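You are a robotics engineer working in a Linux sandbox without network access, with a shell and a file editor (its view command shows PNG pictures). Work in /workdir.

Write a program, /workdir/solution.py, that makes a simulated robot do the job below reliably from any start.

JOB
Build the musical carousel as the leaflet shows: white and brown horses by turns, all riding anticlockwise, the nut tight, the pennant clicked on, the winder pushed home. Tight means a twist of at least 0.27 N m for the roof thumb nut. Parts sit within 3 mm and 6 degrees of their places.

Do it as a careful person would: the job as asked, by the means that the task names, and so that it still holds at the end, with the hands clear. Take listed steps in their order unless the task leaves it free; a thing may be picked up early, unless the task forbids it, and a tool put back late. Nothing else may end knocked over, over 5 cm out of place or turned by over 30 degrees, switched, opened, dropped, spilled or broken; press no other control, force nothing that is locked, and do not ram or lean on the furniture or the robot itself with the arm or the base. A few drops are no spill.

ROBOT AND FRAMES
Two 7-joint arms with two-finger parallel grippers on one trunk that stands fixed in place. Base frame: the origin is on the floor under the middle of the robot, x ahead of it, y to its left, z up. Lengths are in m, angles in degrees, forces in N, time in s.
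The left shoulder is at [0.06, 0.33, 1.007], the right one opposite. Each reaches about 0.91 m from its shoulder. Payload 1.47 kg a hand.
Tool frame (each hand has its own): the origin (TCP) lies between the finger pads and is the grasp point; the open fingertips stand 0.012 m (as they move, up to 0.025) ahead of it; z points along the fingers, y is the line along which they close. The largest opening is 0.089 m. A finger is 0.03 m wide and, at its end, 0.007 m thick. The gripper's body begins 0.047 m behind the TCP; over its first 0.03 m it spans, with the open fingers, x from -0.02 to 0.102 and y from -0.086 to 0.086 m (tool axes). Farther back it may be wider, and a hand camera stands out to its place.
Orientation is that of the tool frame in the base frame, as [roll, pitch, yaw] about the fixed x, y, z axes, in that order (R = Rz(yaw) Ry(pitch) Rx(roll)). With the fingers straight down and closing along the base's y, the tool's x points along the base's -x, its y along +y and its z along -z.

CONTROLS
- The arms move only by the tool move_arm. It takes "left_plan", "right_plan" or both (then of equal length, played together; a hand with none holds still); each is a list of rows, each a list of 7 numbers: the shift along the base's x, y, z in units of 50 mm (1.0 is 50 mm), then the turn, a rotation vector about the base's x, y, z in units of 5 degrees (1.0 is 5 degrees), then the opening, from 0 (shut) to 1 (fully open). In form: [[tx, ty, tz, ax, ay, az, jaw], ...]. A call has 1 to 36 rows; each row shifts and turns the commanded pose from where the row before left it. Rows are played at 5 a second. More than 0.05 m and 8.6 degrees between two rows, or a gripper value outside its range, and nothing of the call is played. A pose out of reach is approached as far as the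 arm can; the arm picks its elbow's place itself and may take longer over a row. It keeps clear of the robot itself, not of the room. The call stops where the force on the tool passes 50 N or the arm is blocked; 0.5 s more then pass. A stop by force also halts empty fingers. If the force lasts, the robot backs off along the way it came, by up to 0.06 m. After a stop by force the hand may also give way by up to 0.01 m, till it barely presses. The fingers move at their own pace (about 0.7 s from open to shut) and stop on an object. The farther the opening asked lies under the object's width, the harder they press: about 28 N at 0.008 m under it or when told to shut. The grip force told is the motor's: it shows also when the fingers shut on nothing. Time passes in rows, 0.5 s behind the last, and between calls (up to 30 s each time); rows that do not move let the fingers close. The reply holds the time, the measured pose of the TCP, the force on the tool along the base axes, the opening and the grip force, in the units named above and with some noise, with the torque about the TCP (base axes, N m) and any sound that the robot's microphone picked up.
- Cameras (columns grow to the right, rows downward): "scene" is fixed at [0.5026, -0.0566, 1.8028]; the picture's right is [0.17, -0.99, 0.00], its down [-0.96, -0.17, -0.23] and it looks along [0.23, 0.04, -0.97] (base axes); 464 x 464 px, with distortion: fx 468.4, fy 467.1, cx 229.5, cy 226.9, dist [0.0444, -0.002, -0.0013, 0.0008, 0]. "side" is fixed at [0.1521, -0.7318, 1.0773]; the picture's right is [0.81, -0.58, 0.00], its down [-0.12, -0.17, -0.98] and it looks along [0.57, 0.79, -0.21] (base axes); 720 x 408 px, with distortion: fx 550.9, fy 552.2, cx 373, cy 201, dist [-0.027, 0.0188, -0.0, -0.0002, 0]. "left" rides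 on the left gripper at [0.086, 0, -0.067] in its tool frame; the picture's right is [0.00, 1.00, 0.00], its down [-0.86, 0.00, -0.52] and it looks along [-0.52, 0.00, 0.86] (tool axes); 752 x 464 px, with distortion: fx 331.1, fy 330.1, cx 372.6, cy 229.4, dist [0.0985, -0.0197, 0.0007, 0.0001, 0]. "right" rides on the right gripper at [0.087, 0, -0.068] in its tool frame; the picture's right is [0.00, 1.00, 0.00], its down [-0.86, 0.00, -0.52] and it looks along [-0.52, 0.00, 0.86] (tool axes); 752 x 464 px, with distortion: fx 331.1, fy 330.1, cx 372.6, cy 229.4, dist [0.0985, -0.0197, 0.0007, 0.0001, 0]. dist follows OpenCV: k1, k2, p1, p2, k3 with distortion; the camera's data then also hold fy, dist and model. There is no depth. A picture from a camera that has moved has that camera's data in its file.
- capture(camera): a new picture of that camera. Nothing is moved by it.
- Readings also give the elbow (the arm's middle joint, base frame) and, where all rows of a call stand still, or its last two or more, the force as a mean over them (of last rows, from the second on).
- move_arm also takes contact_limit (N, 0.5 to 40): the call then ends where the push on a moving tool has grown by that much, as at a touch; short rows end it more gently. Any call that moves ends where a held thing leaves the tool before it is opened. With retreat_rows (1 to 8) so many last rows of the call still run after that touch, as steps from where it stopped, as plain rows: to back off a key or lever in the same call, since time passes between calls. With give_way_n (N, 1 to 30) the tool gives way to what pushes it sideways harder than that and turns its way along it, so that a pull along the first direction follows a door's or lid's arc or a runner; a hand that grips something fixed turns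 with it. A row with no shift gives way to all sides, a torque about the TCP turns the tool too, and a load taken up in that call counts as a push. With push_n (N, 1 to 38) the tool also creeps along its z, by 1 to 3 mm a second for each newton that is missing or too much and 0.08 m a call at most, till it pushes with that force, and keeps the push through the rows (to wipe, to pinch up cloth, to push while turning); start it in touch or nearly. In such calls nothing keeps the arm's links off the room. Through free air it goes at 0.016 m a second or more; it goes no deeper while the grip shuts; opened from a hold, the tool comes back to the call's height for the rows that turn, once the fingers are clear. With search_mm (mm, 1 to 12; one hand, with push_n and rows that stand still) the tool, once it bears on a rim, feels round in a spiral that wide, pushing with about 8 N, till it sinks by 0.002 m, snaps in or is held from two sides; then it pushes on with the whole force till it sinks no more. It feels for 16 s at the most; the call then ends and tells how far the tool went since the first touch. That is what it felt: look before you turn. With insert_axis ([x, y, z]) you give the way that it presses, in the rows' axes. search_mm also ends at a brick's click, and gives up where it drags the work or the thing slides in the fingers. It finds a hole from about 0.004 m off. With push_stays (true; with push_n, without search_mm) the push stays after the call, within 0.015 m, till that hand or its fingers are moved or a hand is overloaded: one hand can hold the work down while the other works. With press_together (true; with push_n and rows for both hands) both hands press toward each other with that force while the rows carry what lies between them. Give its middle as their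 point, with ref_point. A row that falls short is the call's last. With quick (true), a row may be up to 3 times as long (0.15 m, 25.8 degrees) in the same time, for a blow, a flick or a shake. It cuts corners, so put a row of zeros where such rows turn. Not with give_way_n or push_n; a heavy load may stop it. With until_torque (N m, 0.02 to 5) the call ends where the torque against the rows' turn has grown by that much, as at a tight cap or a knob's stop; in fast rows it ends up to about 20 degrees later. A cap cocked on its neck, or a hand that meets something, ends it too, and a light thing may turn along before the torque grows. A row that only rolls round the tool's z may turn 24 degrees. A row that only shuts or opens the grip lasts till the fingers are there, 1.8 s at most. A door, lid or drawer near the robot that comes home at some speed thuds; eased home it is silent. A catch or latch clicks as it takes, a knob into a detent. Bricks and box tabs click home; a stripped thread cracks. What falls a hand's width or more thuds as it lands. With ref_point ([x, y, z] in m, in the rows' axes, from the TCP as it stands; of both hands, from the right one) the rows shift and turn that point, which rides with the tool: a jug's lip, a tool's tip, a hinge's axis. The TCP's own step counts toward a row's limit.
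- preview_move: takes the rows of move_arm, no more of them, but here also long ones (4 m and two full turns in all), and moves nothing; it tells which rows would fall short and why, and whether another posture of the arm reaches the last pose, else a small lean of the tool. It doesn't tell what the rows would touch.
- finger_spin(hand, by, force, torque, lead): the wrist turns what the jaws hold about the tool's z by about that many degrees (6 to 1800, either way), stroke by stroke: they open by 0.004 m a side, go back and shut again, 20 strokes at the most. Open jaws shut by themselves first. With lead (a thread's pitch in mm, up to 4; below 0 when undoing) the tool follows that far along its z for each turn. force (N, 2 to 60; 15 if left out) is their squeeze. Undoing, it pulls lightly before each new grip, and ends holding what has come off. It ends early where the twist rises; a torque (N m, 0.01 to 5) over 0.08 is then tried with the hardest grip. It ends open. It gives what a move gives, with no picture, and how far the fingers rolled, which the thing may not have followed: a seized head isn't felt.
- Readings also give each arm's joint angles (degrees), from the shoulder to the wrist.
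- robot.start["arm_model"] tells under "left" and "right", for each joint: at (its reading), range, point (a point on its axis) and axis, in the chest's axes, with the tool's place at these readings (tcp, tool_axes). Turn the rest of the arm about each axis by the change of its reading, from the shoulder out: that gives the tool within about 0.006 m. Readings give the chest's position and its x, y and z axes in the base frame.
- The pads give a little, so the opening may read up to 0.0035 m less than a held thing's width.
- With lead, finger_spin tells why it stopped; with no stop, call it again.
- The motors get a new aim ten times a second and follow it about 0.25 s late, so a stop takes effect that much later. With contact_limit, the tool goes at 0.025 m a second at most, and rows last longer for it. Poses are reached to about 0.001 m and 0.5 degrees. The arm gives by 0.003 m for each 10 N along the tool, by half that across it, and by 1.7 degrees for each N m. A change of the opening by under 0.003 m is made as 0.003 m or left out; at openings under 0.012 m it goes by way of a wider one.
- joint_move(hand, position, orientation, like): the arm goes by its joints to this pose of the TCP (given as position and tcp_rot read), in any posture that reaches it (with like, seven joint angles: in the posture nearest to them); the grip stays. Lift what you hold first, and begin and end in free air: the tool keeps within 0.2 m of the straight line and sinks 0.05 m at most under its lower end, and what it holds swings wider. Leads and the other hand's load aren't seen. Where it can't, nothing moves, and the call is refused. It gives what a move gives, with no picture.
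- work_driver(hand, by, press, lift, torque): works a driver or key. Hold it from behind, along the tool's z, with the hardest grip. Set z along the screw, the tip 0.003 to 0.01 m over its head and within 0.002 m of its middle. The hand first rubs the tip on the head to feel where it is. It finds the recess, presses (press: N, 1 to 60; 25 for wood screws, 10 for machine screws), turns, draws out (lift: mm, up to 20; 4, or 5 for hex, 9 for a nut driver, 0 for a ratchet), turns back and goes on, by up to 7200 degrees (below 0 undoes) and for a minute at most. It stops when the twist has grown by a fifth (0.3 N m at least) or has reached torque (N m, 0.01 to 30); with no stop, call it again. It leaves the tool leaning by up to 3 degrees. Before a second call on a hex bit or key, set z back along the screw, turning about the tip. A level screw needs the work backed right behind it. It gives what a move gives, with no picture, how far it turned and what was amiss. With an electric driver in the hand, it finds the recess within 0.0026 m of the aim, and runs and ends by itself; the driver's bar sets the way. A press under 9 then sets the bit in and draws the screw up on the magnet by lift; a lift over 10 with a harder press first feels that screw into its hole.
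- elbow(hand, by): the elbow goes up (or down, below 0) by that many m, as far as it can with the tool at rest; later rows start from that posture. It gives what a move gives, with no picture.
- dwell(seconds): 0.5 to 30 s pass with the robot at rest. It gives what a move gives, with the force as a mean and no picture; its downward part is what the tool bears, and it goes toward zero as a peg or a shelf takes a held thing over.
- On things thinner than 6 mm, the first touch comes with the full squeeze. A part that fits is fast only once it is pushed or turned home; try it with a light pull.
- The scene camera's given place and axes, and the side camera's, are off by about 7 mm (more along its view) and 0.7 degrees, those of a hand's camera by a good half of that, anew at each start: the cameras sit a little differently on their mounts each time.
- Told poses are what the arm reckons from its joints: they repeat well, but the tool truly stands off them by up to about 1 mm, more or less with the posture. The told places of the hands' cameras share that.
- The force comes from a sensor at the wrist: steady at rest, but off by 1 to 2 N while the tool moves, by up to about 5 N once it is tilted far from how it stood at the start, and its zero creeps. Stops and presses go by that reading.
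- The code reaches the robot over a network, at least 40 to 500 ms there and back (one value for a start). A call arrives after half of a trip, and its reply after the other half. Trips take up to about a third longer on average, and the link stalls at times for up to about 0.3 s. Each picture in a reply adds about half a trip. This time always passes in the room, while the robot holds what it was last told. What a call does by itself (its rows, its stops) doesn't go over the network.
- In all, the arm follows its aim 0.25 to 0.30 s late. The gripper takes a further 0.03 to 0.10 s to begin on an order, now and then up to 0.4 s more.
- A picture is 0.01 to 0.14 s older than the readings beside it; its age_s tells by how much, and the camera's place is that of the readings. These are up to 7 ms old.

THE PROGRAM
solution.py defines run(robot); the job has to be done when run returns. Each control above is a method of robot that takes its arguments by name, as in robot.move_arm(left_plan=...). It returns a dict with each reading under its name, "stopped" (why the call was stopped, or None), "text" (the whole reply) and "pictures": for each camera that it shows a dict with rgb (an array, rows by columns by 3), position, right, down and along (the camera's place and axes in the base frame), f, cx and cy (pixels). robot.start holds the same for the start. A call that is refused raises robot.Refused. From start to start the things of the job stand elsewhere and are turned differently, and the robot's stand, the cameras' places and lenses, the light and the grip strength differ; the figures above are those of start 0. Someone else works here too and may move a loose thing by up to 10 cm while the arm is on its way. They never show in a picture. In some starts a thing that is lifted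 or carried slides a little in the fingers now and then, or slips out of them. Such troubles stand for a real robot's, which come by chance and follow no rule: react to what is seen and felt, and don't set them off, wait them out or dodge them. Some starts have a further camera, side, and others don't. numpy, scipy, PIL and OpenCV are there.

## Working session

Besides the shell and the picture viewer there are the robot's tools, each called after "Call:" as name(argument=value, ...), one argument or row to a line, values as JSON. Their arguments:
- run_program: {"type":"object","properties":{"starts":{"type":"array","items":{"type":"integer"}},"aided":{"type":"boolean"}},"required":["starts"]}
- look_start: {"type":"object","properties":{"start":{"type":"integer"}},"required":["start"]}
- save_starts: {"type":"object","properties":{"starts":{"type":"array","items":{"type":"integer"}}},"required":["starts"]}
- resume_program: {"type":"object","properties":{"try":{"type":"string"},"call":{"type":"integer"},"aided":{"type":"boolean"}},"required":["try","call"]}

Start 0 reads:
time: 0.0
left_position: [0.4434, 0.1317, 1.0285]
left_tcp_rot: [-180.0, -0.1, -180.0]
left_force: [0.0, 0.0, 0.0]
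left_ft_torque: [0.0, 0.0, 0.0]
left_width: 0.0889
left_grip_force: 0.1
left_joint angles: [49.2, -9.6, -20.3, 116.5, -3.4, 72.6, -149.8]
left_elbow: [0.0729, 0.342, 1.304]
right_position: [0.3947, -0.242, 1.0701]
right_tcp_rot: [180.0, 0.0, 179.9]
right_force: [0.0, 0.0, 0.0]
right_ft_torque: [0.0, 0.0, 0.0]
right_width: 0.0889
right_grip_force: 0.1
right_joint angles: [75.8, -40.0, -42.9, 123.3, -26.0, 88.5, -138.8]
right_elbow: [0.0559, -0.4931, 1.2558]
chest position: [0.0001, 0.0, 1.007]
chest axes: [[1.0, -0.0002, 0.0], [0.0002, 1.0, 0.0], [0.0, 0.0, 1.0]]
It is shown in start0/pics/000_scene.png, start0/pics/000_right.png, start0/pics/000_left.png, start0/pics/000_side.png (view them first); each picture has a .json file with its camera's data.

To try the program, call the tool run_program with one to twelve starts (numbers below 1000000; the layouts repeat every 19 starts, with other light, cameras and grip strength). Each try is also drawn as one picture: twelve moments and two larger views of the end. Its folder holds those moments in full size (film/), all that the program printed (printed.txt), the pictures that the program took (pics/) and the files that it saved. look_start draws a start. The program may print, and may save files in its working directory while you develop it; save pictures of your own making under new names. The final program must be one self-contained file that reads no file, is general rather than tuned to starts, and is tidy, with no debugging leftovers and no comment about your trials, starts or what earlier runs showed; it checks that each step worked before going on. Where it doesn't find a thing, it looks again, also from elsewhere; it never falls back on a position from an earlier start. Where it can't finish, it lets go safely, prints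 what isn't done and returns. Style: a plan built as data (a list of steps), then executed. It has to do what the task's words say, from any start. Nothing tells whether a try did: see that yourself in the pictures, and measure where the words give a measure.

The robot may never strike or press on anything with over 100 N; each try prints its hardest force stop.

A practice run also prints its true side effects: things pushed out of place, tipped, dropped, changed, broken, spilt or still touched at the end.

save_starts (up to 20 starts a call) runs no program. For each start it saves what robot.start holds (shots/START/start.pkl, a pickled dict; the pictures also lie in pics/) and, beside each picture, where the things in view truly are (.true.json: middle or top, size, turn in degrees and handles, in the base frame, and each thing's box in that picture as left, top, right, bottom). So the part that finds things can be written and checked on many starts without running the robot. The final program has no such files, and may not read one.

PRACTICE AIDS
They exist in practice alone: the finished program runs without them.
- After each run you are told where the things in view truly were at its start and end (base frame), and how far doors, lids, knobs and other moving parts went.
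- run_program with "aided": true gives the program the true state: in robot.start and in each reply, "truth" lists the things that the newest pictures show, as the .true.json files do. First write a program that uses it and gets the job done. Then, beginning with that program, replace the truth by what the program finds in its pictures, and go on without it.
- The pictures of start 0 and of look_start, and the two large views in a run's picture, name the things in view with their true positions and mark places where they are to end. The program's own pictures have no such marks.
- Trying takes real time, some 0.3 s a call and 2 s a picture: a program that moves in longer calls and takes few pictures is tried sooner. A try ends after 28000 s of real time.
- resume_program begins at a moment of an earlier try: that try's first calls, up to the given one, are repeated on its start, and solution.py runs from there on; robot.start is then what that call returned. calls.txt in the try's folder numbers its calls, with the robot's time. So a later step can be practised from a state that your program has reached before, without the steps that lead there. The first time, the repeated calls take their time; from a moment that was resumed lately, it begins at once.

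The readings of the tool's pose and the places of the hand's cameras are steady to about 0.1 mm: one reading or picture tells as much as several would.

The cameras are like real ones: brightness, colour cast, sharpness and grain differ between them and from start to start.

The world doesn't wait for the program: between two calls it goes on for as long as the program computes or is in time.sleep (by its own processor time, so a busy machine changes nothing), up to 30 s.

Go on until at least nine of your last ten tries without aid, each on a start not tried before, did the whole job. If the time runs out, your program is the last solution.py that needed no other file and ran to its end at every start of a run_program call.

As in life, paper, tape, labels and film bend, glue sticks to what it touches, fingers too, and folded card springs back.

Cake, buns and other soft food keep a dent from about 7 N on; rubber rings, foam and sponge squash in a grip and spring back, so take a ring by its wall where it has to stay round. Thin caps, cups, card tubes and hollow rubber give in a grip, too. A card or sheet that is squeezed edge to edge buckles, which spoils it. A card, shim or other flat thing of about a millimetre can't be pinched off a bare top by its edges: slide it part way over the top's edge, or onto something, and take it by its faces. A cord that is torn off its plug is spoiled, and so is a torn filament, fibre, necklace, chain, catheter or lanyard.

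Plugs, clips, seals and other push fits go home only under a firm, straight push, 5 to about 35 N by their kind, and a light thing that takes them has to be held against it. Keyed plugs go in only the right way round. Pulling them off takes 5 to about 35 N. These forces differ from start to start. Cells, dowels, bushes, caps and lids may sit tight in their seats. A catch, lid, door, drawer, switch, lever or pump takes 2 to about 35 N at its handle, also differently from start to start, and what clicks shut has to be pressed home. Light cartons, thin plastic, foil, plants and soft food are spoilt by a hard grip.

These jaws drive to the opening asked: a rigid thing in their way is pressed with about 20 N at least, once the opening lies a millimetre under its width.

```bash
cd /workdir; ls -laR . | head -50; cat start0/pics/*.json; nproc; free -g; python3 -V
```

```text
.:
total 16
drwxr-xr-x  4 agent agent 4096 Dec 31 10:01 .
drwxr-xr-x 22 root  root  4096 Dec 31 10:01 ..
drwxr-xr-x  2 agent agent 4096 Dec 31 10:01 pics
drwxr-xr-x  3 agent agent 4096 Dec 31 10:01 start0

./pics:
total 8
drwxr-xr-x 2 agent agent 4096 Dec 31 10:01 .
drwxr-xr-x 4 agent agent 4096 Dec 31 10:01 ..

./start0:
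total 12
drwxr-xr-x 3 agent agent 4096 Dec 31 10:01 .
drwxr-xr-x 4 agent agent 4096 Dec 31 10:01 ..
drwxr-xr-x 2 agent agent 4096 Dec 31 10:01 pics

./start0/pics:
total 1680
drwxr-xr-x 2 agent agent   4096 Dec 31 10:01 .
drwxr-xr-x 3 agent agent   4096 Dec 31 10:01 ..
-rw-r--r-- 1 agent agent    268 Jan  1  1970 000_left.json
-rw-r--r-- 1 agent agent 433525 Jan  1  1970 000_left.png
-rw-r--r-- 1 agent agent    274 Jan  1  1970 000_right.json
-rw-r--r-- 1 agent agent 459758 Jan  1  1970 000_right.png
-rw-r--r-- 1 agent agent    277 Jan  1  1970 000_scene.json
-rw-r--r-- 1 agent agent 324175 Jan  1  1970 000_scene.png
-rw-r--r-- 1 agent agent    274 Jan  1  1970 000_side.json
-rw-r--r-- 1 agent agent 469086 Jan  1  1970 000_side.png
{"position": [0.3582, 0.1321, 1.0957], "right": [-0.0004, 1.0, 0.0007], "down": [0.857, 0.0, 0.5151], "along": [0.5151, 0.0007, -0.857], "f": 331.1, "cx": 372.6, "cy": 229.4, "fy": 330.1, "dist": [0.0985, -0.0197, 0.0007, 0.0001, 0], "model": "radial", "age_s": 0.094}{"position": [0.3078, -0.2434, 1.1381], "right": [0.0002, 1.0, 0.0018], "down": [0.8561, -0.0011, 0.5167], "along": [0.5168, 0.0015, -0.8561], "f": 331.1, "cx": 372.6, "cy": 229.4, "fy": 330.1, "dist": [0.0985, -0.0197, 0.0007, 0.0001, 0], "model": "radial", "age_s": 0.094}{"position": [0.5026, -0.0566, 1.8028], "right": [0.1718, -0.9851, 0.0], "down": [-0.9586, -0.1672, -0.2303], "along": [0.2269, 0.0396, -0.9731], "f": 468.4, "cx": 229.5, "cy": 226.9, "fy": 467.1, "dist": [0.0444, -0.002, -0.0013, 0.0008, 0], "model": "radial", "age_s": 0.118}{"position": [0.1521, -0.7318, 1.0773], "right": [0.8115, -0.5843, 0.0], "down": [-0.1215, -0.1688, -0.9781], "along": [0.5715, 0.7938, -0.208], "f": 550.9, "cx": 373.0, "cy": 201.0, "fy": 552.2, "dist": [-0.027, 0.0188, -0.0, -0.0002, 0],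 "model": "radial", "age_s": 0.099}2
               total        used        free      shared  buff/cache   available
Mem:               3           0           3           0           0           3
Swap:              0           0           0
Python 3.13.15
```

View /workdir/start0/pics/000_scene.png

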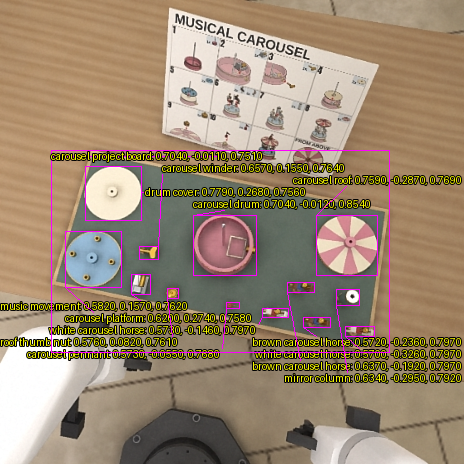

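View /workdir/start0/pics/000_right.png

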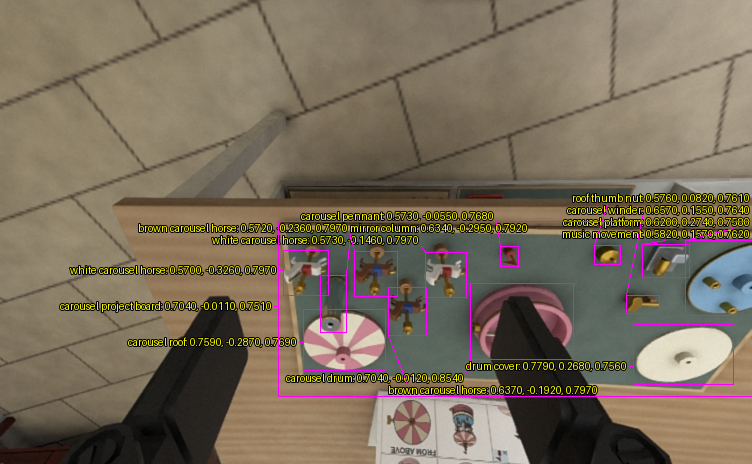

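View /workdir/start0/pics/000_left.png

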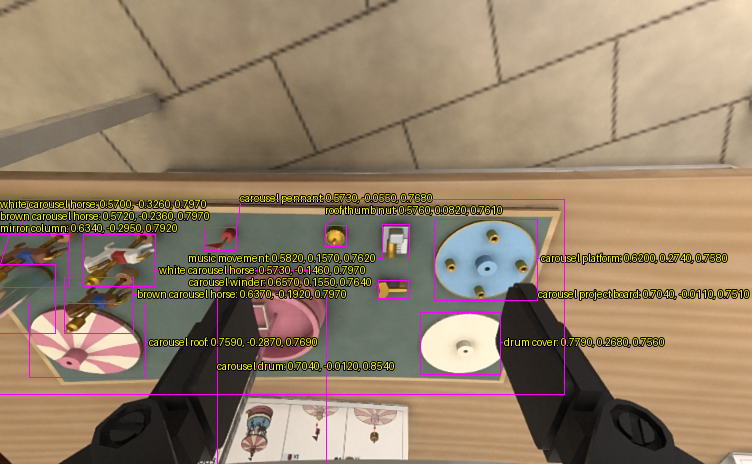

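View /workdir/start0/pics/000_side.png

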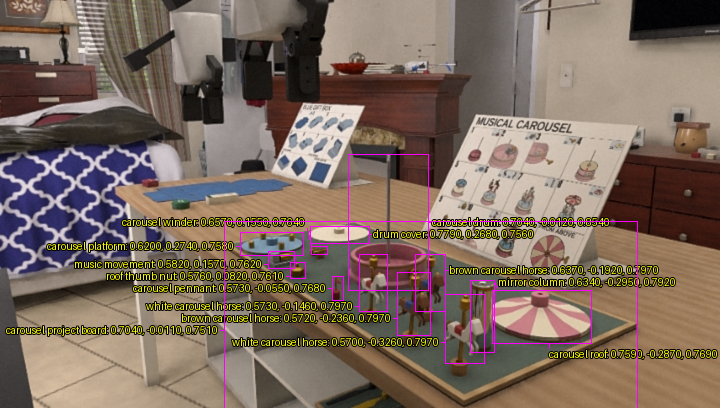

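Call:
save_starts(
  starts=[0,1,2,3,4,5,6,7,8,9,10,11,12,13,14,15,16,17,18],
)

```text
shots/0: start.pkl, pics/000_scene.true.json, pics/000_right.true.json, pics/000_left.true.json, pics/000_side.true.json
shots/1: start.pkl, pics/000_scene.true.json, pics/000_right.true.json, pics/000_left.true.json, pics/000_side.true.json
shots/2: start.pkl, pics/000_scene.true.json, pics/000_right.true.json, pics/000_left.true.json, pics/000_side.true.json
shots/3: start.pkl, pics/000_scene.true.json, pics/000_right.true.json, pics/000_left.true.json, pics/000_side.true.json
shots/4: start.pkl, pics/000_scene.true.json, pics/000_right.true.json, pics/000_left.true.json, pics/000_side.true.json
shots/5: start.pkl, pics/000_scene.true.json, pics/000_right.true.json, pics/000_left.true.json, pics/000_side.true.json
shots/6: start.pkl, pics/000_scene.true.json, pics/000_right.true.json, pics/000_left.true.json, pics/000_side.true.json
shots/7: start.pkl, pics/000_scene.true.json, pics/000_right.true.json, pics/000_left.true.json, pics/000_side.true.json
shots/8: start.pkl, pics/000_scene.true.json, pics/000_right.true.json, pics/000_left.true.json, pics/000_side.true.json
shots/9: start.pkl, pics/000_scene.true.json, pics/000_right.true.json, pics/000_left.true.json, pics/000_side.true.json
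shots/10: start.pkl, pics/000_scene.true.json, pics/000_right.true.json, pics/000_left.true.json, pics/000_side.true.json
shots/11: start.pkl, pics/000_scene.true.json, pics/000_right.true.json, pics/000_left.true.json, pics/000_side.true.json
shots/12: start.pkl, pics/000_scene.true.json, pics/000_right.true.json, pics/000_left.true.json, pics/000_side.true.json
shots/13: start.pkl, pics/000_scene.true.json, pics/000_right.true.json, pics/000_left.true.json, pics/000_side.true.json
shots/14: start.pkl, pics/000_scene.true.json, pics/000_right.true.json, pics/000_left.true.json, pics/000_side.true.json
shots/15: start.pkl, pics/000_scene.true.json, pics/000_right.true.json, pics/000_left.true.json, pics/000_side.true.json
shots/16: start.pkl, pics/000_scene.true.json, pics/000_right.true.json, pics/000_left.true.json, pics/000_side.true.json
shots/17: start.pkl, pics/000_scene.true.json, pics/000_right.true.json, pics/000_left.true.json, pics/000_side.true.json
shots/18: start.pkl, pics/000_scene.true.json, pics/000_right.true.json, pics/000_left.true.json, pics/000_side.true.json
```

```bash
cd /workdir; ls -R shots/0; cat shots/0/pics/000_scene.true.json; echo; python3 -c "
import pickle
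d=pickle.load(open('shots/0/start.pkl','rb'))
for k,v in d.items():
    if k=='pictures':
        for c,p in v.items(): print(c,{a:(b if a!='rgb' else b.shape) for a,b in p.items()})
    else: print(k,v)
"; pip list 2>/dev/null
```

```text
shots/0:
pics
start.pkl

shots/0/pics:
000_left.json
000_left.png
000_left.true.json
000_right.json
000_right.png
000_right.true.json
000_scene.json
000_scene.png
000_scene.true.json
000_side.json
000_side.png
000_side.true.json
{"time_s": 0.0, "things": [{"name": "carousel drum", "centre": [0.704, -0.012, 0.854], "size": [0.141, 0.138, 0.211], "yaw": -91.0, "tilt": 0, "foot_top_z": [0.749, 0.96], "box": [193, 215, 256, 275]}, {"name": "music movement", "centre": [0.582, 0.157, 0.762], "size": [0.032, 0.04, 0.026], "yaw": -91.0, "tilt": 0, "foot_top_z": [0.749, 0.775], "box": [131, 274, 150, 294]}, {"name": "drum cover", "centre": [0.779, 0.268, 0.756], "size": [0.132, 0.132, 0.015], "yaw": -91.0, "tilt": 0, "foot_top_z": [0.749, 0.764], "box": [85, 166, 141, 220]}, {"name": "carousel platform", "centre": [0.62, 0.274, 0.758], "size": [0.126, 0.126, 0.018], "yaw": -91.0, "tilt": 0, "foot_top_z": [0.749, 0.767], "box": [65, 231, 121, 287]}, {"name": "white carousel horse", "centre": [0.573, -0.146, 0.797], "size": [0.054, 0.013, 0.096], "yaw": -91.0, "tilt": 3, "foot_top_z": [0.748, 0.846], "box": [262, 308, 288, 317]}, {"name": "brown carousel horse", "centre": [0.572, -0.236, 0.797], "size": [0.054, 0.013, 0.096], "yaw": -91.0, "tilt": 3, "foot_top_z": [0.748, 0.846], "box": [303, 317, 330, 327]}, {"name": "white carousel horse", "centre": [0.57, -0.326, 0.797], "size": [0.054, 0.013, 0.096], "yaw": -91.0, "tilt": 3, "foot_top_z": [0.748, 0.846], "box": [345, 326, 374, 336]}, {"name": "brown carousel horse", "centre": [0.637, -0.192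, 0.797], "size": [0.054, 0.013, 0.096], "yaw": -91.0, "tilt": 3, "foot_top_z": [0.748, 0.846], "box": [287, 282, 314, 292]}, {"name": "mirror column", "centre": [0.634, -0.295, 0.792], "size": [0.026, 0.026, 0.086], "yaw": -91.0, "tilt": 0, "foot_top_z": [0.749, 0.835], "box": [336, 289, 359, 305]}, {"name": "carousel roof", "centre": [0.759, -0.287, 0.769], "size": [0.136, 0.136, 0.04], "yaw": -91.0, "tilt": 0, "foot_top_z": [0.749, 0.789], "box": [316, 215, 377, 275]}, {"name": "carousel winder", "centre": [0.657, 0.155, 0.764], "size": [0.039, 0.028, 0.006], "yaw": -91.0, "tilt": 0, "foot_top_z": [0.761, 0.767], "box": [139, 246, 158, 259]}, {"name": "roof thumb nut", "centre": [0.576, 0.082, 0.761], "size": [0.024, 0.024, 0.024], "yaw": -91.0, "tilt": 0, "foot_top_z": [0.749, 0.773], "box": [167, 288, 178, 298]}, {"name": "carousel pennant", "centre": [0.573, -0.055, 0.768], "size": [0.026, 0.013, 0.038], "yaw": -91.0, "tilt": 0, "foot_top_z": [0.749, 0.787], "box": [226, 302, 239, 308]}, {"name": "carousel project board", "centre": [0.704, -0.011, 0.751], "size": [0.72, 0.33, 0.023], "yaw": -91.0, "tilt": 0, "foot_top_z": [0.74, 0.763], "box": [51, 150, 389, 352]}]}
stopped None
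text time: 0.0
left_position: [0.4434, 0.1317, 1.0285]
left_tcp_rot: [-180.0, -0.1, -180.0]
left_force: [0.0, 0.0, 0.0]
left_ft_torque: [0.0, 0.0, 0.0]
left_width: 0.0889
left_grip_force: 0.1
left_joint angles: [49.2, -9.6, -20.3, 116.5, -3.4, 72.6, -149.8]
left_elbow: [0.0729, 0.342, 1.304]
right_position: [0.3947, -0.242, 1.0701]
right_tcp_rot: [180.0, 0.0, 179.9]
right_force: [0.0, 0.0, 0.0]
right_ft_torque: [0.0, 0.0, 0.0]
right_width: 0.0889
right_grip_force: 0.1
right_joint angles: [75.8, -40.0, -42.9, 123.3, -26.0, 88.5, -138.8]
right_elbow: [0.0559, -0.4931, 1.2558]
chest position: [0.0001, 0.0, 1.007]
chest axes: [[1.0, -0.0002, 0.0], [0.0002, 1.0, 0.0], [0.0, 0.0, 1.0]]
time 0.0
left_position [0.4434, 0.1317, 1.0285]
left_tcp_rot [-180.0, -0.1, -180.0]
left_force [0.0, 0.0, 0.0]
left_ft_torque [0.0, 0.0, 0.0]
left_width 0.0889
left_grip_force 0.1
left_joint angles [49.2, -9.6, -20.3, 116.5, -3.4, 72.6, -149.8]
left_elbow [0.0729, 0.342, 1.304]
right_position [0.3947, -0.242, 1.0701]
right_tcp_rot [180.0, 0.0, 179.9]
right_force [0.0, 0.0, 0.0]
right_ft_torque [0.0, 0.0, 0.0]
right_width 0.0889
right_grip_force 0.1
right_joint angles [75.8, -40.0, -42.9, 123.3, -26.0, 88.5, -138.8]
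right_elbow [0.0559, -0.4931, 1.2558]
chest position [0.0001, 0.0, 1.007]
chest axes [[1.0, -0.0002, 0.0], [0.0002, 1.0, 0.0], [0.0, 0.0, 1.0]]
scene {'position': array([ 0.5026, -0.0566,  1.8028]), 'right': array([ 0.1718, -0.9851,  0.    ]), 'down': array([-0.9586, -0.1672, -0.2303]), 'along': array([ 0.2269,  0.0396, -0.9731]), 'f': 468.4, 'cx': 229.5, 'cy': 226.9, 'fy': 467.1, 'dist': array([ 0.0444, -0.002 , -0.0013,  0.0008,  0.    ]), 'model': 'radial', 'age_s': 0.118, 'rgb': (464, 464, 3)}
right {'position': array([ 0.3078, -0.2434,  1.1381]), 'right': array([2.0e-04, 1.0e+00, 1.8e-03]), 'down': array([ 0.8561, -0.0011,  0.5167]), 'along': array([ 0.5168,  0.0015, -0.8561]), 'f': 331.1, 'cx': 372.6, 'cy': 229.4, 'fy': 330.1, 'dist': array([ 0.0985, -0.0197,  0.0007,  0.0001,  0.    ]), 'model': 'radial', 'age_s': 0.094, 'rgb': (464, 752, 3)}
left {'position': array([0.3582, 0.1321, 1.0957]), 'right': array([-4.e-04,  1.e+00,  7.e-04]), 'down': array([0.857 , 0.    , 0.5151]), 'along': array([ 5.151e-01,  7.000e-04, -8.570e-01]), 'f': 331.1, 'cx': 372.6, 'cy': 229.4, 'fy': 330.1, 'dist': array([ 0.0985, -0.0197,  0.0007,  0.0001,  0.    ]), 'model': 'radial', 'age_s': 0.094, 'rgb': (464, 752, 3)}
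side {'position': array([ 0.1521, -0.7318,  1.0773]), 'right': array([ 0.8115, -0.5843,  0.    ]), 'down': array([-0.1215, -0.1688, -0.9781]), 'along': array([ 0.5715,  0.7938, -0.208 ]), 'f': 550.9, 'cx': 373.0, 'cy': 201.0, 'fy': 552.2, 'dist': array([-0.027 ,  0.0188, -0.    , -0.0002,  0.    ]), 'model': 'radial', 'age_s': 0.099, 'rgb': (408, 720, 3)}
arm_model {'left': {'at': [49.2, -9.64, -20.29, 116.53, -3.41, 72.62, -149.81], 'range': [[-175.0, 175.0], [-116.0, 118.0], [-175.0, 175.0], [-3.0, 181.0], [-175.0, 175.0], [-95.0, 178.0], [-175.0, 175.0]], 'point': [[0.06, 0.33, 0.0], [0.06, 0.33, 0.0], [0.0279, 0.3672, 0.2889], [0.0734, 0.3423, 0.2971], [0.3782, 0.1702, 0.2683], [0.3782, 0.1702, 0.2683], [0.4437, 0.1319, 0.1712]], 'axis': [[0.0, 0.0, -1.0], [0.757, 0.6534, 0.0], [0.1095, -0.1268, -0.9859], [0.4867, 0.8716, -0.0581], [-0.8243, 0.4803, 0.2997], [0.5031, 0.8643, -0.0013], [0.0016, 0.0006, 1.0]], 'slides': [False, False, False, False, False, False, False], 'tcp': [0.4435, 0.1318, 0.0214], 'tool_axes': [[-1.0, 0.0002, 0.0016], [0.0002, 1.0, -0.0006], [-0.0016, -0.0006, -1.0]]}, 'right': {'at': [75.82, -40.02, -42.88, 123.25, -25.96, 88.49, -138.82], 'range': [[-175.0, 175.0], [-116.0, 118.0], [-175.0, 175.0], [-3.0, 181.0], [-175.0, 175.0], [-95.0, 178.0], [-175.0, 175.0]], 'point': [[0.06, -0.33, 0.0], [0.06, -0.33, 0.0], [0.0139, -0.5127, 0.2244], [0.0557, -0.4929, 0.2491], [0.3373, -0.292, 0.3099], [0.3373, -0.292, 0.3099], [0.3946, -0.242, 0.213]], 'axis': [[0.0, 0.0, 1.0], [-0.9696, 0.2449, 0.0], [-0.1575, -0.6235, 0.7658], [-0.5828, 0.6847, 0.4376], [0.753, 0.6575, -0.0258], [-0.6577, 0.7533, 0.0], [0.0003, 0.0004, -1.0]], 'slides': [False, False, False, False, False, False, False], 'tcp': [0.3946, -0.242, 0.0632], 'tool_axes': [[-1.0, 0.001, -0.0003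], [0.001, 1.0, 0.0004], [0.0003, 0.0004, -1.0]]}}
```

```bash
cd /workdir; mkdir -p v; python3 -c "
import pickle,json,numpy as np,cv2,scipy
print(cv2.__version__, scipy.__version__, np.__version__)
ims=[]
for s in range(19):
    d=pickle.load(open(f'shots/{s}/start.pkl','rb'))
    ims.append(d['pictures']['scene']['rgb'])
    t=json.load(open(f'shots/{s}/pics/000_scene.true.json'))['things']
    b=[x for x in t if 'board' in x['name']][0]
    print(s,b['centre'],b['yaw'],b['size'],list(d['pictures']),d['pictures']['scene']['position'],d['pictures']['scene']['rgb'].shape, d['pictures']['left']['rgb'].shape,d['pictures']['left']['f'],d['left_position'],d['right_position'], d['chest position'])
    a=np.radians(b['yaw']);R=np.array([[np.cos(a),np.sin(a)],[-np.sin(a),np.cos(a)]])
    print('   ',' '.join('%s(%.0f,%.0f,%.0f)'%(x['name'].replace('carousel ','')[:6],*(1000*R@(np.array(x['centre'][:2])-b['centre'][:2])),x['yaw']-b['yaw']) for x in t))
ims=[cv2.resize(i,(400,400)) for i in ims]
ims.append(ims[0]*0)
cv2.imwrite('v/all.png',np.vstack([np.hstack(ims[i*5:i*5+5]) for i in range(4)])[:,:,::-1])
"; which gcc g++; python3 -c "import mujoco"; python3 -c "import torch"; python3 -c "import matplotlib"
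```

```text
4.12.0 1.16.1 2.3.5
0 [0.704, -0.011, 0.751] -91.0 [0.72, 0.33, 0.023] ['scene', 'right', 'left', 'side'] [ 0.5026 -0.0566  1.8028] (464, 464, 3) (464, 752, 3) 331.1 [0.4434, 0.1317, 1.0285] [0.3947, -0.242, 1.0701] [0.0001, 0.0, 1.007]
    drum(1,0,0) music (-166,-125,0) drum c(-280,70,0) platfo(-283,-89,0) white (137,-129,0) brown (227,-128,0) white (317,-128,0) brown (182,-64,0) mirror(285,-65,0) roof(275,60,0) winder(-165,-50,0) roof t(-91,-130,0) pennan(46,-130,0) projec(0,0,0)Traceback (most recent call last):
  File "<string>", line 9, in <module>
    b=[x for x in t if 'board' in x['name']][0]
      ~~~~~~~~~~~~~~~~~~~~~~~~~~~~~~~~~~~~~~^^^
IndexError: list index out of range
which: no gcc in (/usr/local/sbin:/usr/local/bin:/usr/sbin:/usr/bin:/sbin:/bin)
which: no g++ in (/usr/local/sbin:/usr/local/bin:/usr/sbin:/usr/bin:/sbin:/bin)
Traceback (most recent call last):
  File "<string>", line 1, in <module>
    import torch
ModuleNotFoundError: No module named 'torch'
Traceback (most recent call last):
  File "<string>", line 1, in <module>
    import matplotlib
ModuleNotFoundError: No module named 'matplotlib'
```

View /workdir/v/all.png

```text
The path /workdir/v/all.png does not exist. Please provide a valid path.
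```

```bash
cd /workdir; cat > tl.py <<'E'
import pickle,json,glob,numpy as np,cv2
def truth(s):
    out=[]
    for f in sorted(glob.glob(f'/workdir/shots/{s}/pics/*.true.json')):
        for x in json.load(open(f))['things']:
            if not any(x['name']==o['name'] and x.get('centre')==o.get('centre') for o in out): out.append(x)
    return out
def start(s): return pickle.load(open(f'/workdir/shots/{s}/start.pkl','rb'))
E
python3 -c "
from tl import *
ims=[]
for s in range(19):
    d=start(s)
    ims.append(d['pictures']['scene']['rgb'])
    t=truth(s)
    b=[x for x in t if 'drum'==x['name'][-4:]][0]
    print(s,b['centre'],b['yaw'],b['size'],list(d['pictures']),d['pictures']['scene']['position'],d['pictures']['scene']['rgb'].shape, d['pictures']['left']['rgb'].shape,d['pictures']['left']['f'],d['left_position'],d['right_position'], d['chest position'])
    a=np.radians(b['yaw']);R=np.array([[np.cos(a),np.sin(a)],[-np.sin(a),np.cos(a)]])
    print('   ',' '.join('%s(%.0f,%.0f,%.0f)'%(x['name'].replace('carousel ','')[:6],*(1000*R@(np.array(x['centre'][:2])-b['centre'][:2])),x['yaw']-b['yaw']) for x in sorted(t,key=lambda x:x['name'])))
ims=[cv2.resize(i,(400,400)) for i in ims]
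ims.append(ims[0]*0)
cv2.imwrite('v/all.png',np.vstack([np.hstack(ims[i*5:i*5+5]) for i in range(4)])[:,:,::-1])
"
```

```text
0 [0.704, -0.012, 0.854] -91.0 [0.141, 0.138, 0.211] ['scene', 'right', 'left', 'side'] [ 0.5026 -0.0566  1.8028] (464, 464, 3) (464, 752, 3) 331.1 [0.4434, 0.1317, 1.0285] [0.3947, -0.242, 1.0701] [0.0001, 0.0, 1.007]
    brown (226,-128,0) brown (181,-64,0) drum(0,0,0) pennan(45,-130,0) platfo(-284,-89,0) projec(-1,-0,0) roof(274,60,0) winder(-166,-50,0) drum c(-281,70,0) mirror(284,-65,0) music (-167,-125,0) roof t(-92,-130,0) white (136,-129,0) white (316,-128,0)
1 [0.707, 0.003, 0.854] -90.0 [0.141, 0.138, 0.211] ['scene', 'right', 'left', 'side'] [ 0.4299 -0.4442  1.8894] (464, 464, 3) (464, 752, 3) 331.1 [0.3809, 0.0894, 1.0656] [0.3296, -0.6261, 1.0399] [-0.0001, 0.0001, 1.007]
    brown (226,-129,0) brown (181,-64,0) drum(0,0,0) pennan(45,-130,0) platfo(-285,-90,0) roof(274,59,0) winder(-166,-50,0) drum c(-281,70,0) mirror(284,-66,0) music (-167,-125,0) roof t(-92,-130,0) white (136,-129,0) white (316,-129,0)
2 [0.704, 0.017, 0.854] -92.0 [0.141, 0.138, 0.211] ['scene', 'right', 'left', 'side'] [ 0.4264 -0.0549  1.821 ] (464, 464, 3) (464, 752, 3) 331.1 [0.3799, 0.095, 1.0851] [0.409, -0.2157, 1.0902] [0.0001, -0.0002, 1.0069]
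    brown (226,-127,0) brown (180,-63,0) drum(0,0,0) pennan(46,-130,0) platfo(-284,-92,0) roof(273,62,0) winder(-166,-51,0) drum c(-283,68,0) mirror(283,-64,0) music (-167,-126,0) roof t(-92,-130,0) white (136,-128,0) white (316,-127,0)
3 [0.71, -0.002, 0.854] -90.0 [0.141, 0.138, 0.211] ['scene', 'right', 'left', 'side'] [ 0.3735 -0.1331  1.7744] (464, 464, 3) (464, 752, 3) 331.1 [0.4366, 0.1535, 0.9964] [0.3873, -0.2525, 1.0918] [-0.0002, -0.0, 1.0068]
    brown (225,-129,0) brown (180,-64,0) drum(0,0,0) pennan(45,-130,0) platfo(-285,-90,0) projec(-2,0,0) roof(273,60,0) winder(-166,-50,0) drum c(-282,70,0) mirror(283,-65,0) music (-167,-125,0) roof t(-92,-130,0) white (135,-129,0) white (315,-129,0)
4 [0.706, -0.018, 0.854] -91.0 [0.141, 0.138, 0.211] ['scene', 'right', 'left', 'side'] [ 0.4687 -0.0587  1.8204] (464, 464, 3) (464, 752, 3) 331.1 [0.452, 0.0998, 1.0388] [0.4141, -0.2064, 1.0495] [-0.0001, -0.0002, 1.0069]
    brown (225,-130,0) brown (180,-65,0) drum(0,0,0) pennan(44,-130,0) platfo(-285,-89,0) projec(-2,-0,0) roof(274,59,0) winder(-166,-49,0) drum c(-281,71,0) mirror(283,-66,0) music (-167,-124,0) roof t(-93,-130,0) white (135,-130,0) white (315,-131,0)
5 [0.71, -0.002, 0.854] -90.0 [0.141, 0.138, 0.211] ['scene', 'right', 'left', 'side'] [0.2593 0.1984 2.1009] (464, 464, 3) (464, 752, 3) 331.1 [0.3776, 0.1043, 1.0752] [0.4098, -0.2151, 1.0617] [0.0, 0.0001, 1.0071]
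    brown (225,-129,0) brown (180,-64,0) drum(0,0,0) pennan(45,-130,0) platfo(-285,-90,0) roof(273,60,0) winder(-166,-50,0) drum c(-282,70,0) mirror(283,-65,0) music (-167,-125,0) roof t(-92,-130,0) white (135,-129,0) white (315,-129,0)
6 [0.71, -0.002, 0.854] -90.0 [0.141, 0.138, 0.211] ['scene', 'right', 'left', 'side'] [0.4752 0.0816 1.8368] (464, 464, 3) (464, 752, 3) 331.1 [0.377, 0.1036, 1.0923] [0.5356, -0.2587, 1.0035] [-0.0, 0.0002, 1.007]
    brown (225,-129,0) brown (180,-64,0) drum(0,0,0) pennan(45,-130,0) platfo(-285,-90,0) projec(-2,0,0) roof(273,60,0) winder(-166,-50,0) drum c(-282,70,0) mirror(283,-65,0) music (-167,-125,0) roof t(-92,-130,0) white (135,-129,0) white (315,-129,0)
7 [0.71, -0.002, 0.854] -90.0 [0.141, 0.138, 0.211] ['scene', 'right', 'left', 'side'] [ 0.3663 -0.0926  1.9096] (464, 464, 3) (464, 752, 3) 331.1 [0.4251, 0.1843, 1.0845] [0.3277, -0.6279, 1.0469] [-0.0, 0.0001, 1.0069]
    brown (225,-129,0) brown (180,-64,0) drum(0,0,0) pennan(45,-130,0) platfo(-285,-90,0) roof(273,60,0) winder(-166,-50,0) drum c(-282,70,0) mirror(283,-65,0) music (-167,-125,0) roof t(-92,-130,0) white (135,-129,0) white (315,-129,0)
8 [0.712, -0.008, 0.854] -90.0 [0.141, 0.138, 0.211] ['scene', 'right', 'left', 'side'] [0.2968 0.0788 1.7839] (464, 464, 3) (464, 752, 3) 331.1 [0.3661, 0.139, 1.0762] [0.4014, -0.2303, 1.0922] [0.0, 0.0, 1.007]
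    brown (226,-128,0) brown (181,-63,0) drum(0,0,0) pennan(45,-130,0) platfo(-284,-91,0) roof(273,61,0) winder(-166,-50,0) drum c(-282,69,0) mirror(284,-64,0) music (-166,-125,0) roof t(-91,-130,0) white (136,-128,0) white (316,-128,0)
9 [0.706, -0.008, 0.854] -92.0 [0.141, 0.138, 0.211] ['scene', 'right', 'left', 'side'] [0.3484 0.3603 2.0812] (464, 464, 3) (464, 752, 3) 331.1 [0.4385, 0.1484, 1.0284] [0.3978, -0.2363, 1.0843] [0.0, 0.0001, 1.007]
    brown (227,-127,0) brown (181,-63,0) drum(0,0,0) pennan(46,-129,0) platfo(-284,-91,0) projec(-1,-0,0) roof(273,62,0) winder(-165,-50,0) drum c(-282,69,0) mirror(283,-63,0) music (-166,-125,0) roof t(-91,-130,0) white (137,-127,0) white (317,-127,0)
10 [0.708, 0.017, 0.854] -90.0 [0.141, 0.138, 0.211] ['scene', 'right', 'left', 'side'] [0.443  0.0341 1.8247] (464, 464, 3) (464, 752, 3) 331.1 [0.4385, 0.1483, 0.9958] [0.4233, -0.1882, 1.0702] [-0.0001, 0.0001, 1.0071]
    brown (227,-127,0) brown (181,-62,0) drum(0,0,0) pennan(46,-130,0) platfo(-284,-93,0) projec(-2,0,0) roof(273,62,0) winder(-166,-52,0) drum c(-282,67,0) mirror(284,-63,0) music (-165,-127,0) roof t(-90,-131,0) white (137,-128,0) white (317,-126,0)
11 [0.71, -0.002, 0.854] -90.0 [0.141, 0.138, 0.211] ['scene', 'right', 'left', 'side'] [ 0.4668 -0.3081  1.752 ] (464, 464, 3) (464, 752, 3) 331.1 [0.445, 0.1278, 1.0189] [0.4082, -0.2178, 1.0678] [-0.0001, -0.0002, 1.007]
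    brown (225,-129,0) brown (180,-64,0) drum(0,0,0) pennan(45,-130,0) platfo(-285,-90,0) projec(-2,0,0) roof(273,60,0) winder(-166,-50,0) drum c(-282,70,0) mirror(283,-65,0) music (-167,-125,0) roof t(-92,-130,0) white (135,-129,0) white (315,-129,0)
12 [0.709, 0.016, 0.854] -90.0 [0.141, 0.138, 0.211] ['scene', 'right', 'left', 'side'] [ 0.4331 -0.2661  1.779 ] (464, 464, 3) (464, 752, 3) 331.1 [0.4231, 0.1874, 1.0621] [0.4417, -0.2445, 1.1039] [-0.0002, 0.0001, 1.007]
    brown (226,-128,0) brown (180,-63,0) drum(0,0,0) pennan(45,-130,0) platfo(-285,-90,0) roof(273,61,0) winder(-166,-50,0) drum c(-282,70,0) mirror(283,-64,0) music (-167,-125,0) roof t(-92,-130,0) white (136,-128,0) white (316,-128,0)
13 [0.71, -0.002, 0.854] -90.0 [0.141, 0.138, 0.211] ['scene', 'right', 'left', 'side'] [ 0.3997 -0.1738  1.9458] (464, 464, 3) (464, 752, 3) 331.1 [0.4332, 0.1631, 1.0313] [0.3277, -0.6279, 1.0984] [-0.0001, 0.0, 1.007]
    brown (225,-128,0) brown (180,-64,0) drum(0,0,0) pennan(45,-130,0) platfo(-285,-90,0) projec(-2,0,0) roof(273,60,0) winder(-167,-50,0) drum c(-282,70,0) mirror(283,-65,0) music (-167,-125,0) roof t(-92,-130,0) white (135,-129,0) white (315,-129,0)
14 [0.71, 0.014, 0.854] -91.0 [0.141, 0.138, 0.211] ['scene', 'right', 'left', 'side'] [ 0.4191 -0.022   1.7988] (464, 464, 3) (464, 752, 3) 331.1 [0.5732, 0.2442, 0.9962] [0.4216, -0.1916, 1.0829] [0.0001, -0.0001, 1.0072]
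    brown (226,-129,0) brown (181,-64,0) drum(0,0,0) pennan(45,-130,0) platfo(-284,-90,0) projec(-1,-0,0) roof(274,60,0) winder(-166,-50,0) drum c(-281,70,0) mirror(283,-65,0) music (-167,-125,0) roof t(-92,-130,0) white (136,-129,0) white (316,-129,0)
15 [0.705, -0.013, 0.854] -92.0 [0.141, 0.138, 0.211] ['scene', 'right', 'left', 'side'] [0.2458 0.2121 2.2032] (464, 464, 3) (464, 752, 3) 331.1 [0.3819, 0.0862, 1.0739] [0.3228, -0.6323, 1.0102] [-0.0, 0.0001, 1.0071]
    brown (227,-127,0) brown (181,-63,0) drum(0,0,0) pennan(46,-129,0) platfo(-284,-91,0) roof(273,62,0) winder(-165,-51,0) drum c(-282,68,0) mirror(283,-64,0) music (-166,-126,0) roof t(-91,-130,0) white (137,-128,0) white (317,-127,0)
16 [0.714, 0.016, 0.854] -90.0 [0.141, 0.138, 0.211] ['scene', 'right', 'left', 'side'] [0.3645 0.2164 1.7531] (464, 464, 3) (464, 752, 3) 331.1 [0.4285, 0.1733, 0.9998] [0.5312, -0.274, 1.0091] [0.0, -0.0001, 1.0071]
    brown (226,-128,0) brown (181,-64,0) drum(0,0,0) pennan(45,-130,0) platfo(-285,-89,0) projec(-1,0,0) roof(274,60,0) winder(-166,-49,0) drum c(-281,71,0) mirror(284,-65,0) music (-167,-124,0) roof t(-92,-130,0) white (136,-128,0) white (316,-129,0)
17 [0.701, 0.003, 0.854] -92.0 [0.141, 0.138, 0.211] ['scene', 'right', 'left', 'side'] [ 0.5088 -0.0273  1.8053] (464, 464, 3) (464, 752, 3) 331.1 [0.446, 0.1238, 1.017] [0.5576, -0.2474, 0.9944] [0.0002, 0.0, 1.007]
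    brown (227,-127,0) brown (181,-63,0) drum(0,0,0) pennan(47,-129,0) platfo(-284,-93,0) projec(-1,-0,0) roof(273,62,0) winder(-165,-52,0) drum c(-282,67,0) mirror(284,-63,0) music (-166,-127,0) roof t(-90,-131,0) white (137,-127,0) white (317,-126,0)
18 [0.704, 0.007, 0.854] -91.0 [0.141, 0.138, 0.211] ['scene', 'right', 'left', 'side'] [0.3627 0.3929 2.0849] (464, 464, 3) (464, 752, 3) 331.1 [0.446, 0.1238, 1.0189] [0.4297, -0.1736, 1.0648] [0.0001, 0.0001, 1.007]
    brown (225,-129,0) brown (180,-65,0) drum(0,0,0) pennan(44,-130,0) platfo(-286,-88,0) projec(-2,-0,0) roof(274,59,0) winder(-166,-49,0) drum c(-281,72,0) mirror(283,-66,0) music (-167,-124,0) roof t(-93,-130,0) white (135,-129,0) white (315,-131,0)
```

View /workdir/v/all.png

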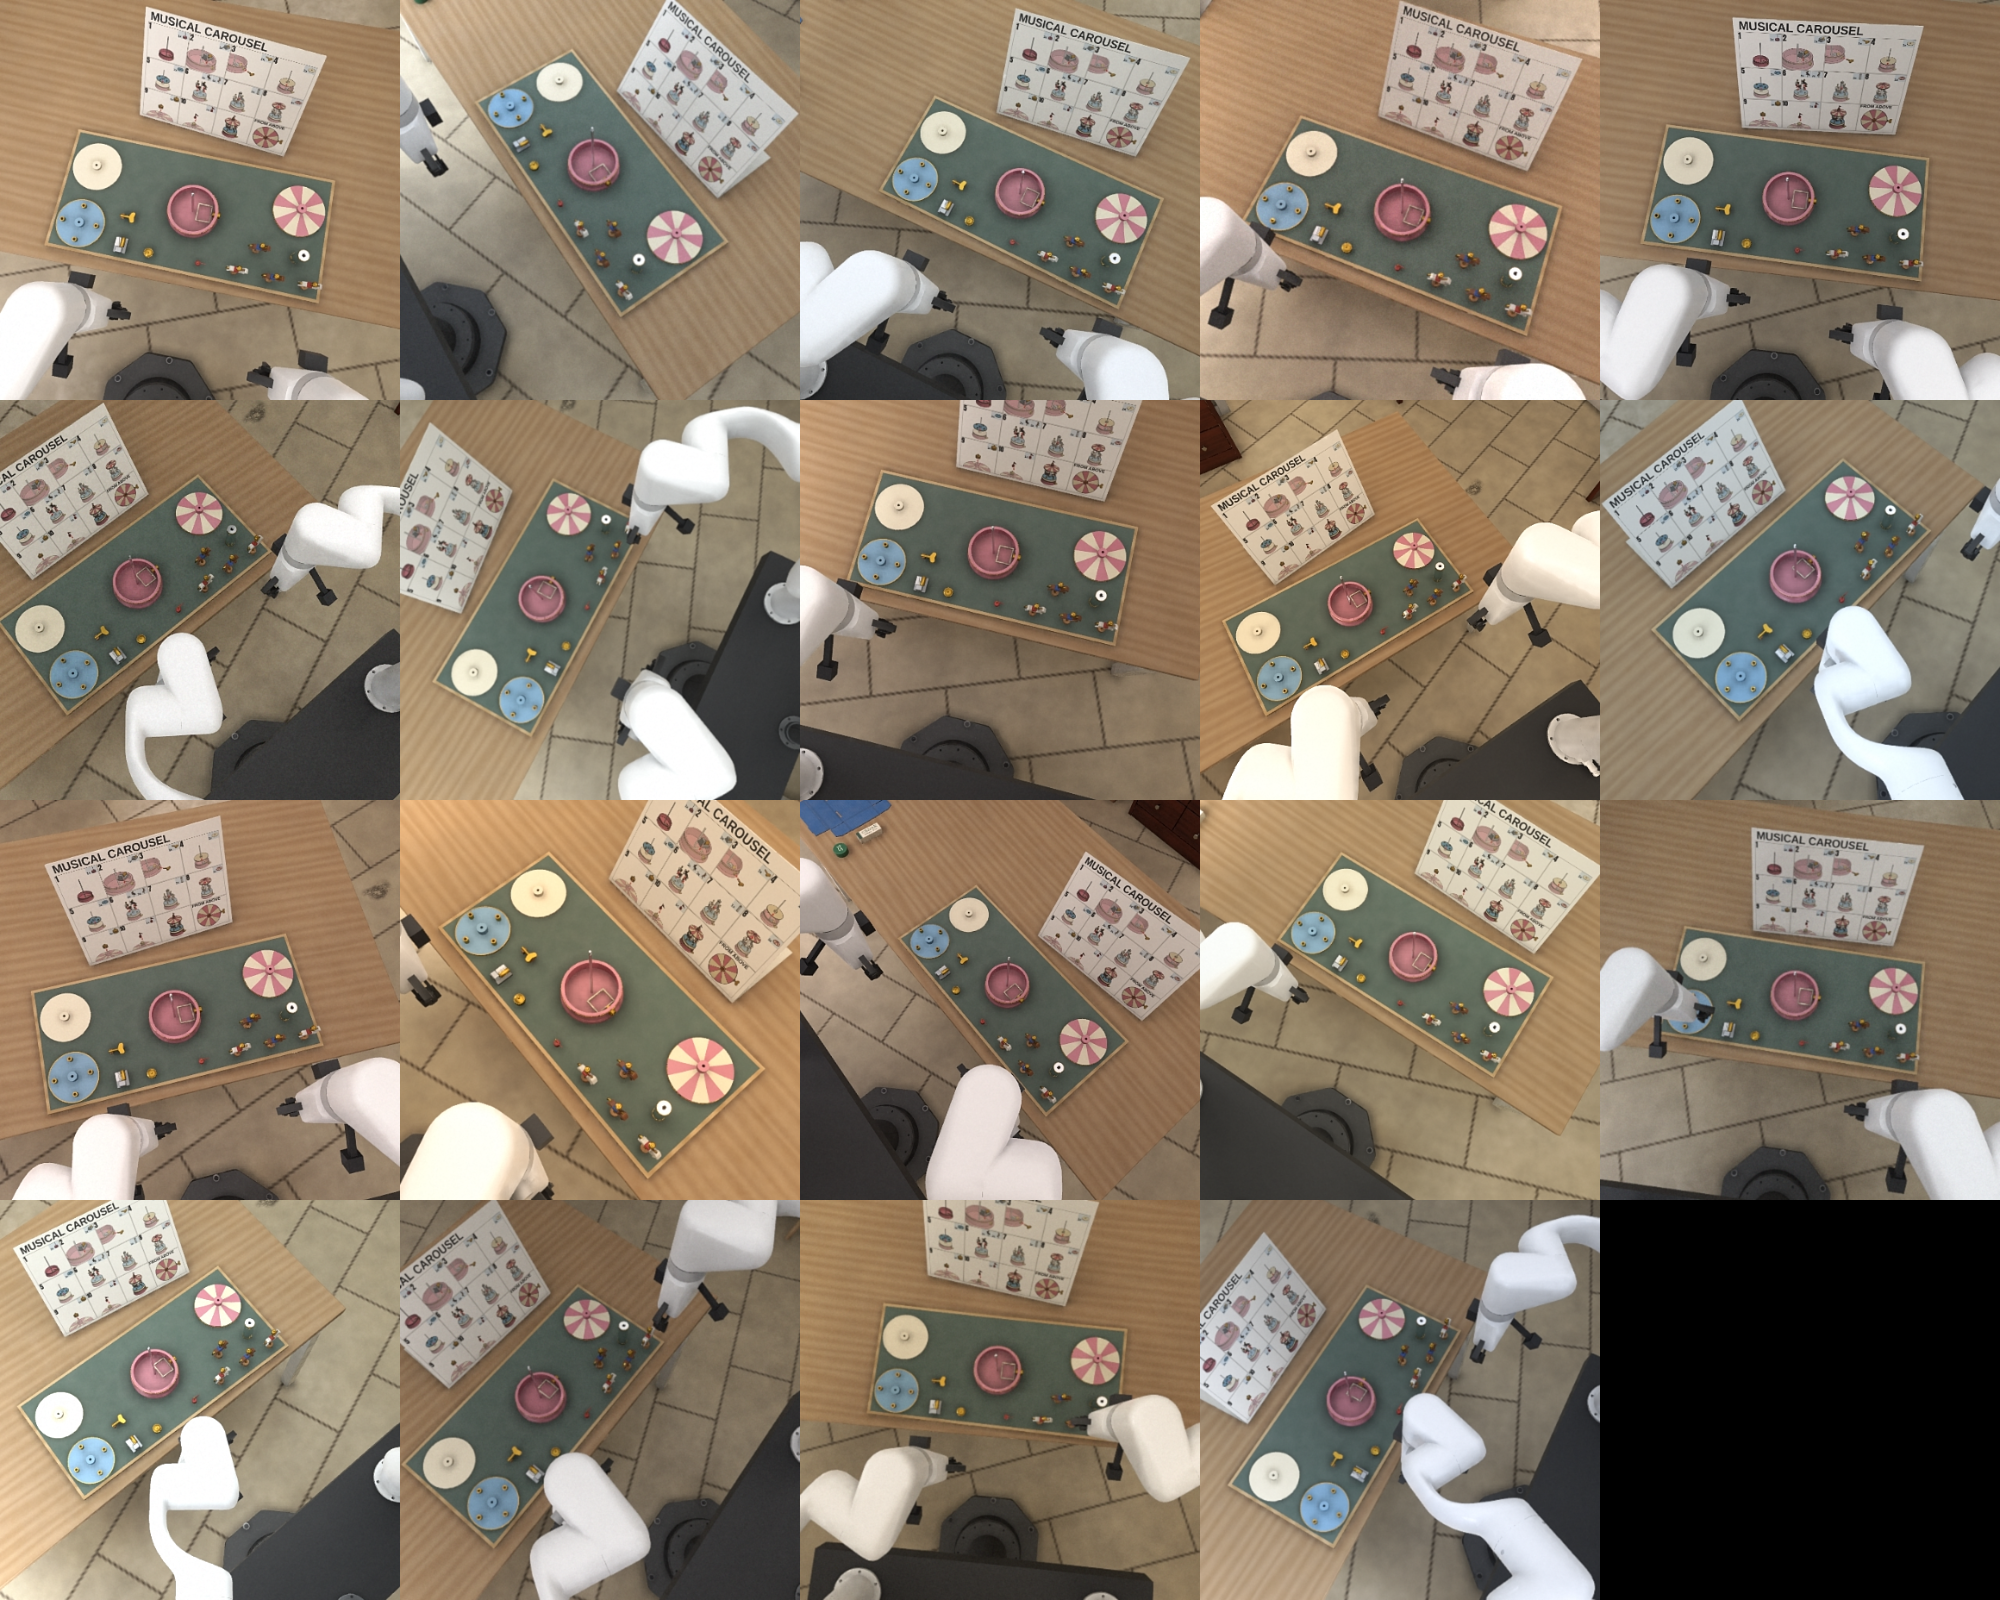

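```bash
cd /workdir; cat > dev.py <<'E'
import numpy as np, cv2, pickle, json
from scipy.spatial.transform import Rotation as Rot
DOWN=np.diag([-1.,1,-1])
def Rz(a): return Rot.from_euler('z',a,degrees=True).as_matrix()
def Ry(a): return Rot.from_euler('y',a,degrees=True).as_matrix()
def Rx(a): return Rot.from_euler('x',a,degrees=True).as_matrix()
class Arm:
    def __init__(s,robot,h):
        s.r=robot; s.h=h; s.last=robot.start; s.jaw=min(1,robot.start[h+'_width']/0.089)
        if s.jaw>0.99: s.jaw=1.0
    @property
    def p(s): return np.array(s.last[s.h+'_position'])
    @property
    def R(s): return Rot.from_euler('xyz',s.last[s.h+'_tcp_rot'],degrees=True).as_matrix()
    def show(s,tag=''):
        L=s.last;h=s.h
        print(tag,h,'t',L['time'],'p',L[h+'_position'],'rot',L[h+'_tcp_rot'],'F',L[h+'_force'],'T',L[h+'_ft_torque'],'w',L[h+'_width'],'g',L[h+'_grip_force'],'q',L[h+'_joint angles'],'STOP' if L['stopped'] else '',L['stopped'] or '')
        known=('time','left_','right_','chest','truth')
        for l in L['text'].split('\n'):
            if not l.startswith(known) or 'mean' in l: print('     |',l)
    def rows(s,rows,**k):
        s.last=s.r.move_arm(**{s.h+'_plan':[[float(v) for v in r] for r in rows]},**k); return s.last
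    def go(s,p=None,R=None,jaw=None,step=0.04,rs=8,tag='go',hold=0,**k):
        if jaw is not None: s.jaw=jaw
        d=np.zeros(3) if p is None else np.array(p)-s.p
        w=np.zeros(3) if R is None else Rot.from_matrix(R@s.R.T).as_rotvec(degrees=True)
        n=int(max(1,np.ceil(np.linalg.norm(d)/step),np.ceil(np.linalg.norm(w)/rs)))
        rows=[[*(d/n/0.05),*(w/n/5),s.jaw]]*n+[[0]*6+[s.jaw]]*hold
        for i in range(0,len(rows),36):
            s.rows(rows[i:i+36],**k)
            if s.last['stopped']: break
        s.show(tag); return s.last
    def snap(s,name,cam=None):
        r=s.r.capture(camera=cam or s.h); p=r['pictures'][cam or s.h]
        pickle.dump({k:v for k,v in r.items()},open(name+'.pkl','wb'))
        return p
E
cat > body.py <<'E'
def run(robot):
    L=Arm(robot,'left');R=Arm(robot,'right')
    print([x for x in robot.start['truth']] if 'truth' in robot.start else None)
    r=R.go([0.6,-0.2,1.08]); print(r['text'], list(r), list(r['pictures']))
    R.go([0.80,-0.1,1.08],Ry(-15)@DOWN); R.snap('leaf0')
    for i,y in enumerate([-0.2,-0.1,0.0,0.1]):
        R.go([0.88,y,1.03],Ry(-15)@DOWN); R.snap('leaf%d'%(i+1))
    R.go([0.85,-0.2,1.05],Ry(-15)@DOWN)
    R.go([0.86,-0.17,0.88],Ry(-15)@DOWN); R.snap('leaf5')
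    R.go([0.85,-0.2,1.05],Ry(-15)@DOWN)
    R.go([0.6,-0.2,1.0],DOWN); R.snap('r0')
    R.go([0.6,-0.2,0.9],DOWN); R.snap('r1')
    R.go([0.6,-0.3,0.9],DOWN); R.snap('r2')
    R.go([0.6,-0.05,0.9],DOWN); R.snap('r3')
    R.go([0.5,-0.3,1.0],DOWN)
    L.go([0.6,0.2,1.0],DOWN); L.snap('l0')
    L.go([0.6,0.12,0.82],DOWN); L.snap('l1')
    L.go([0.67,0.17,0.82],DOWN); L.snap('l2')
    L.go([0.65,0.274,0.82],DOWN); L.snap('l3')
    L.go([0.80,0.274,0.82],DOWN); L.snap('l4')
    L.go([0.7,0.274,1.02],DOWN)
    L.go([0.76,-0.04,1.02],DOWN); L.snap('l5')
E
cat dev.py body.py > solution.py
```

```text
(no output)
```

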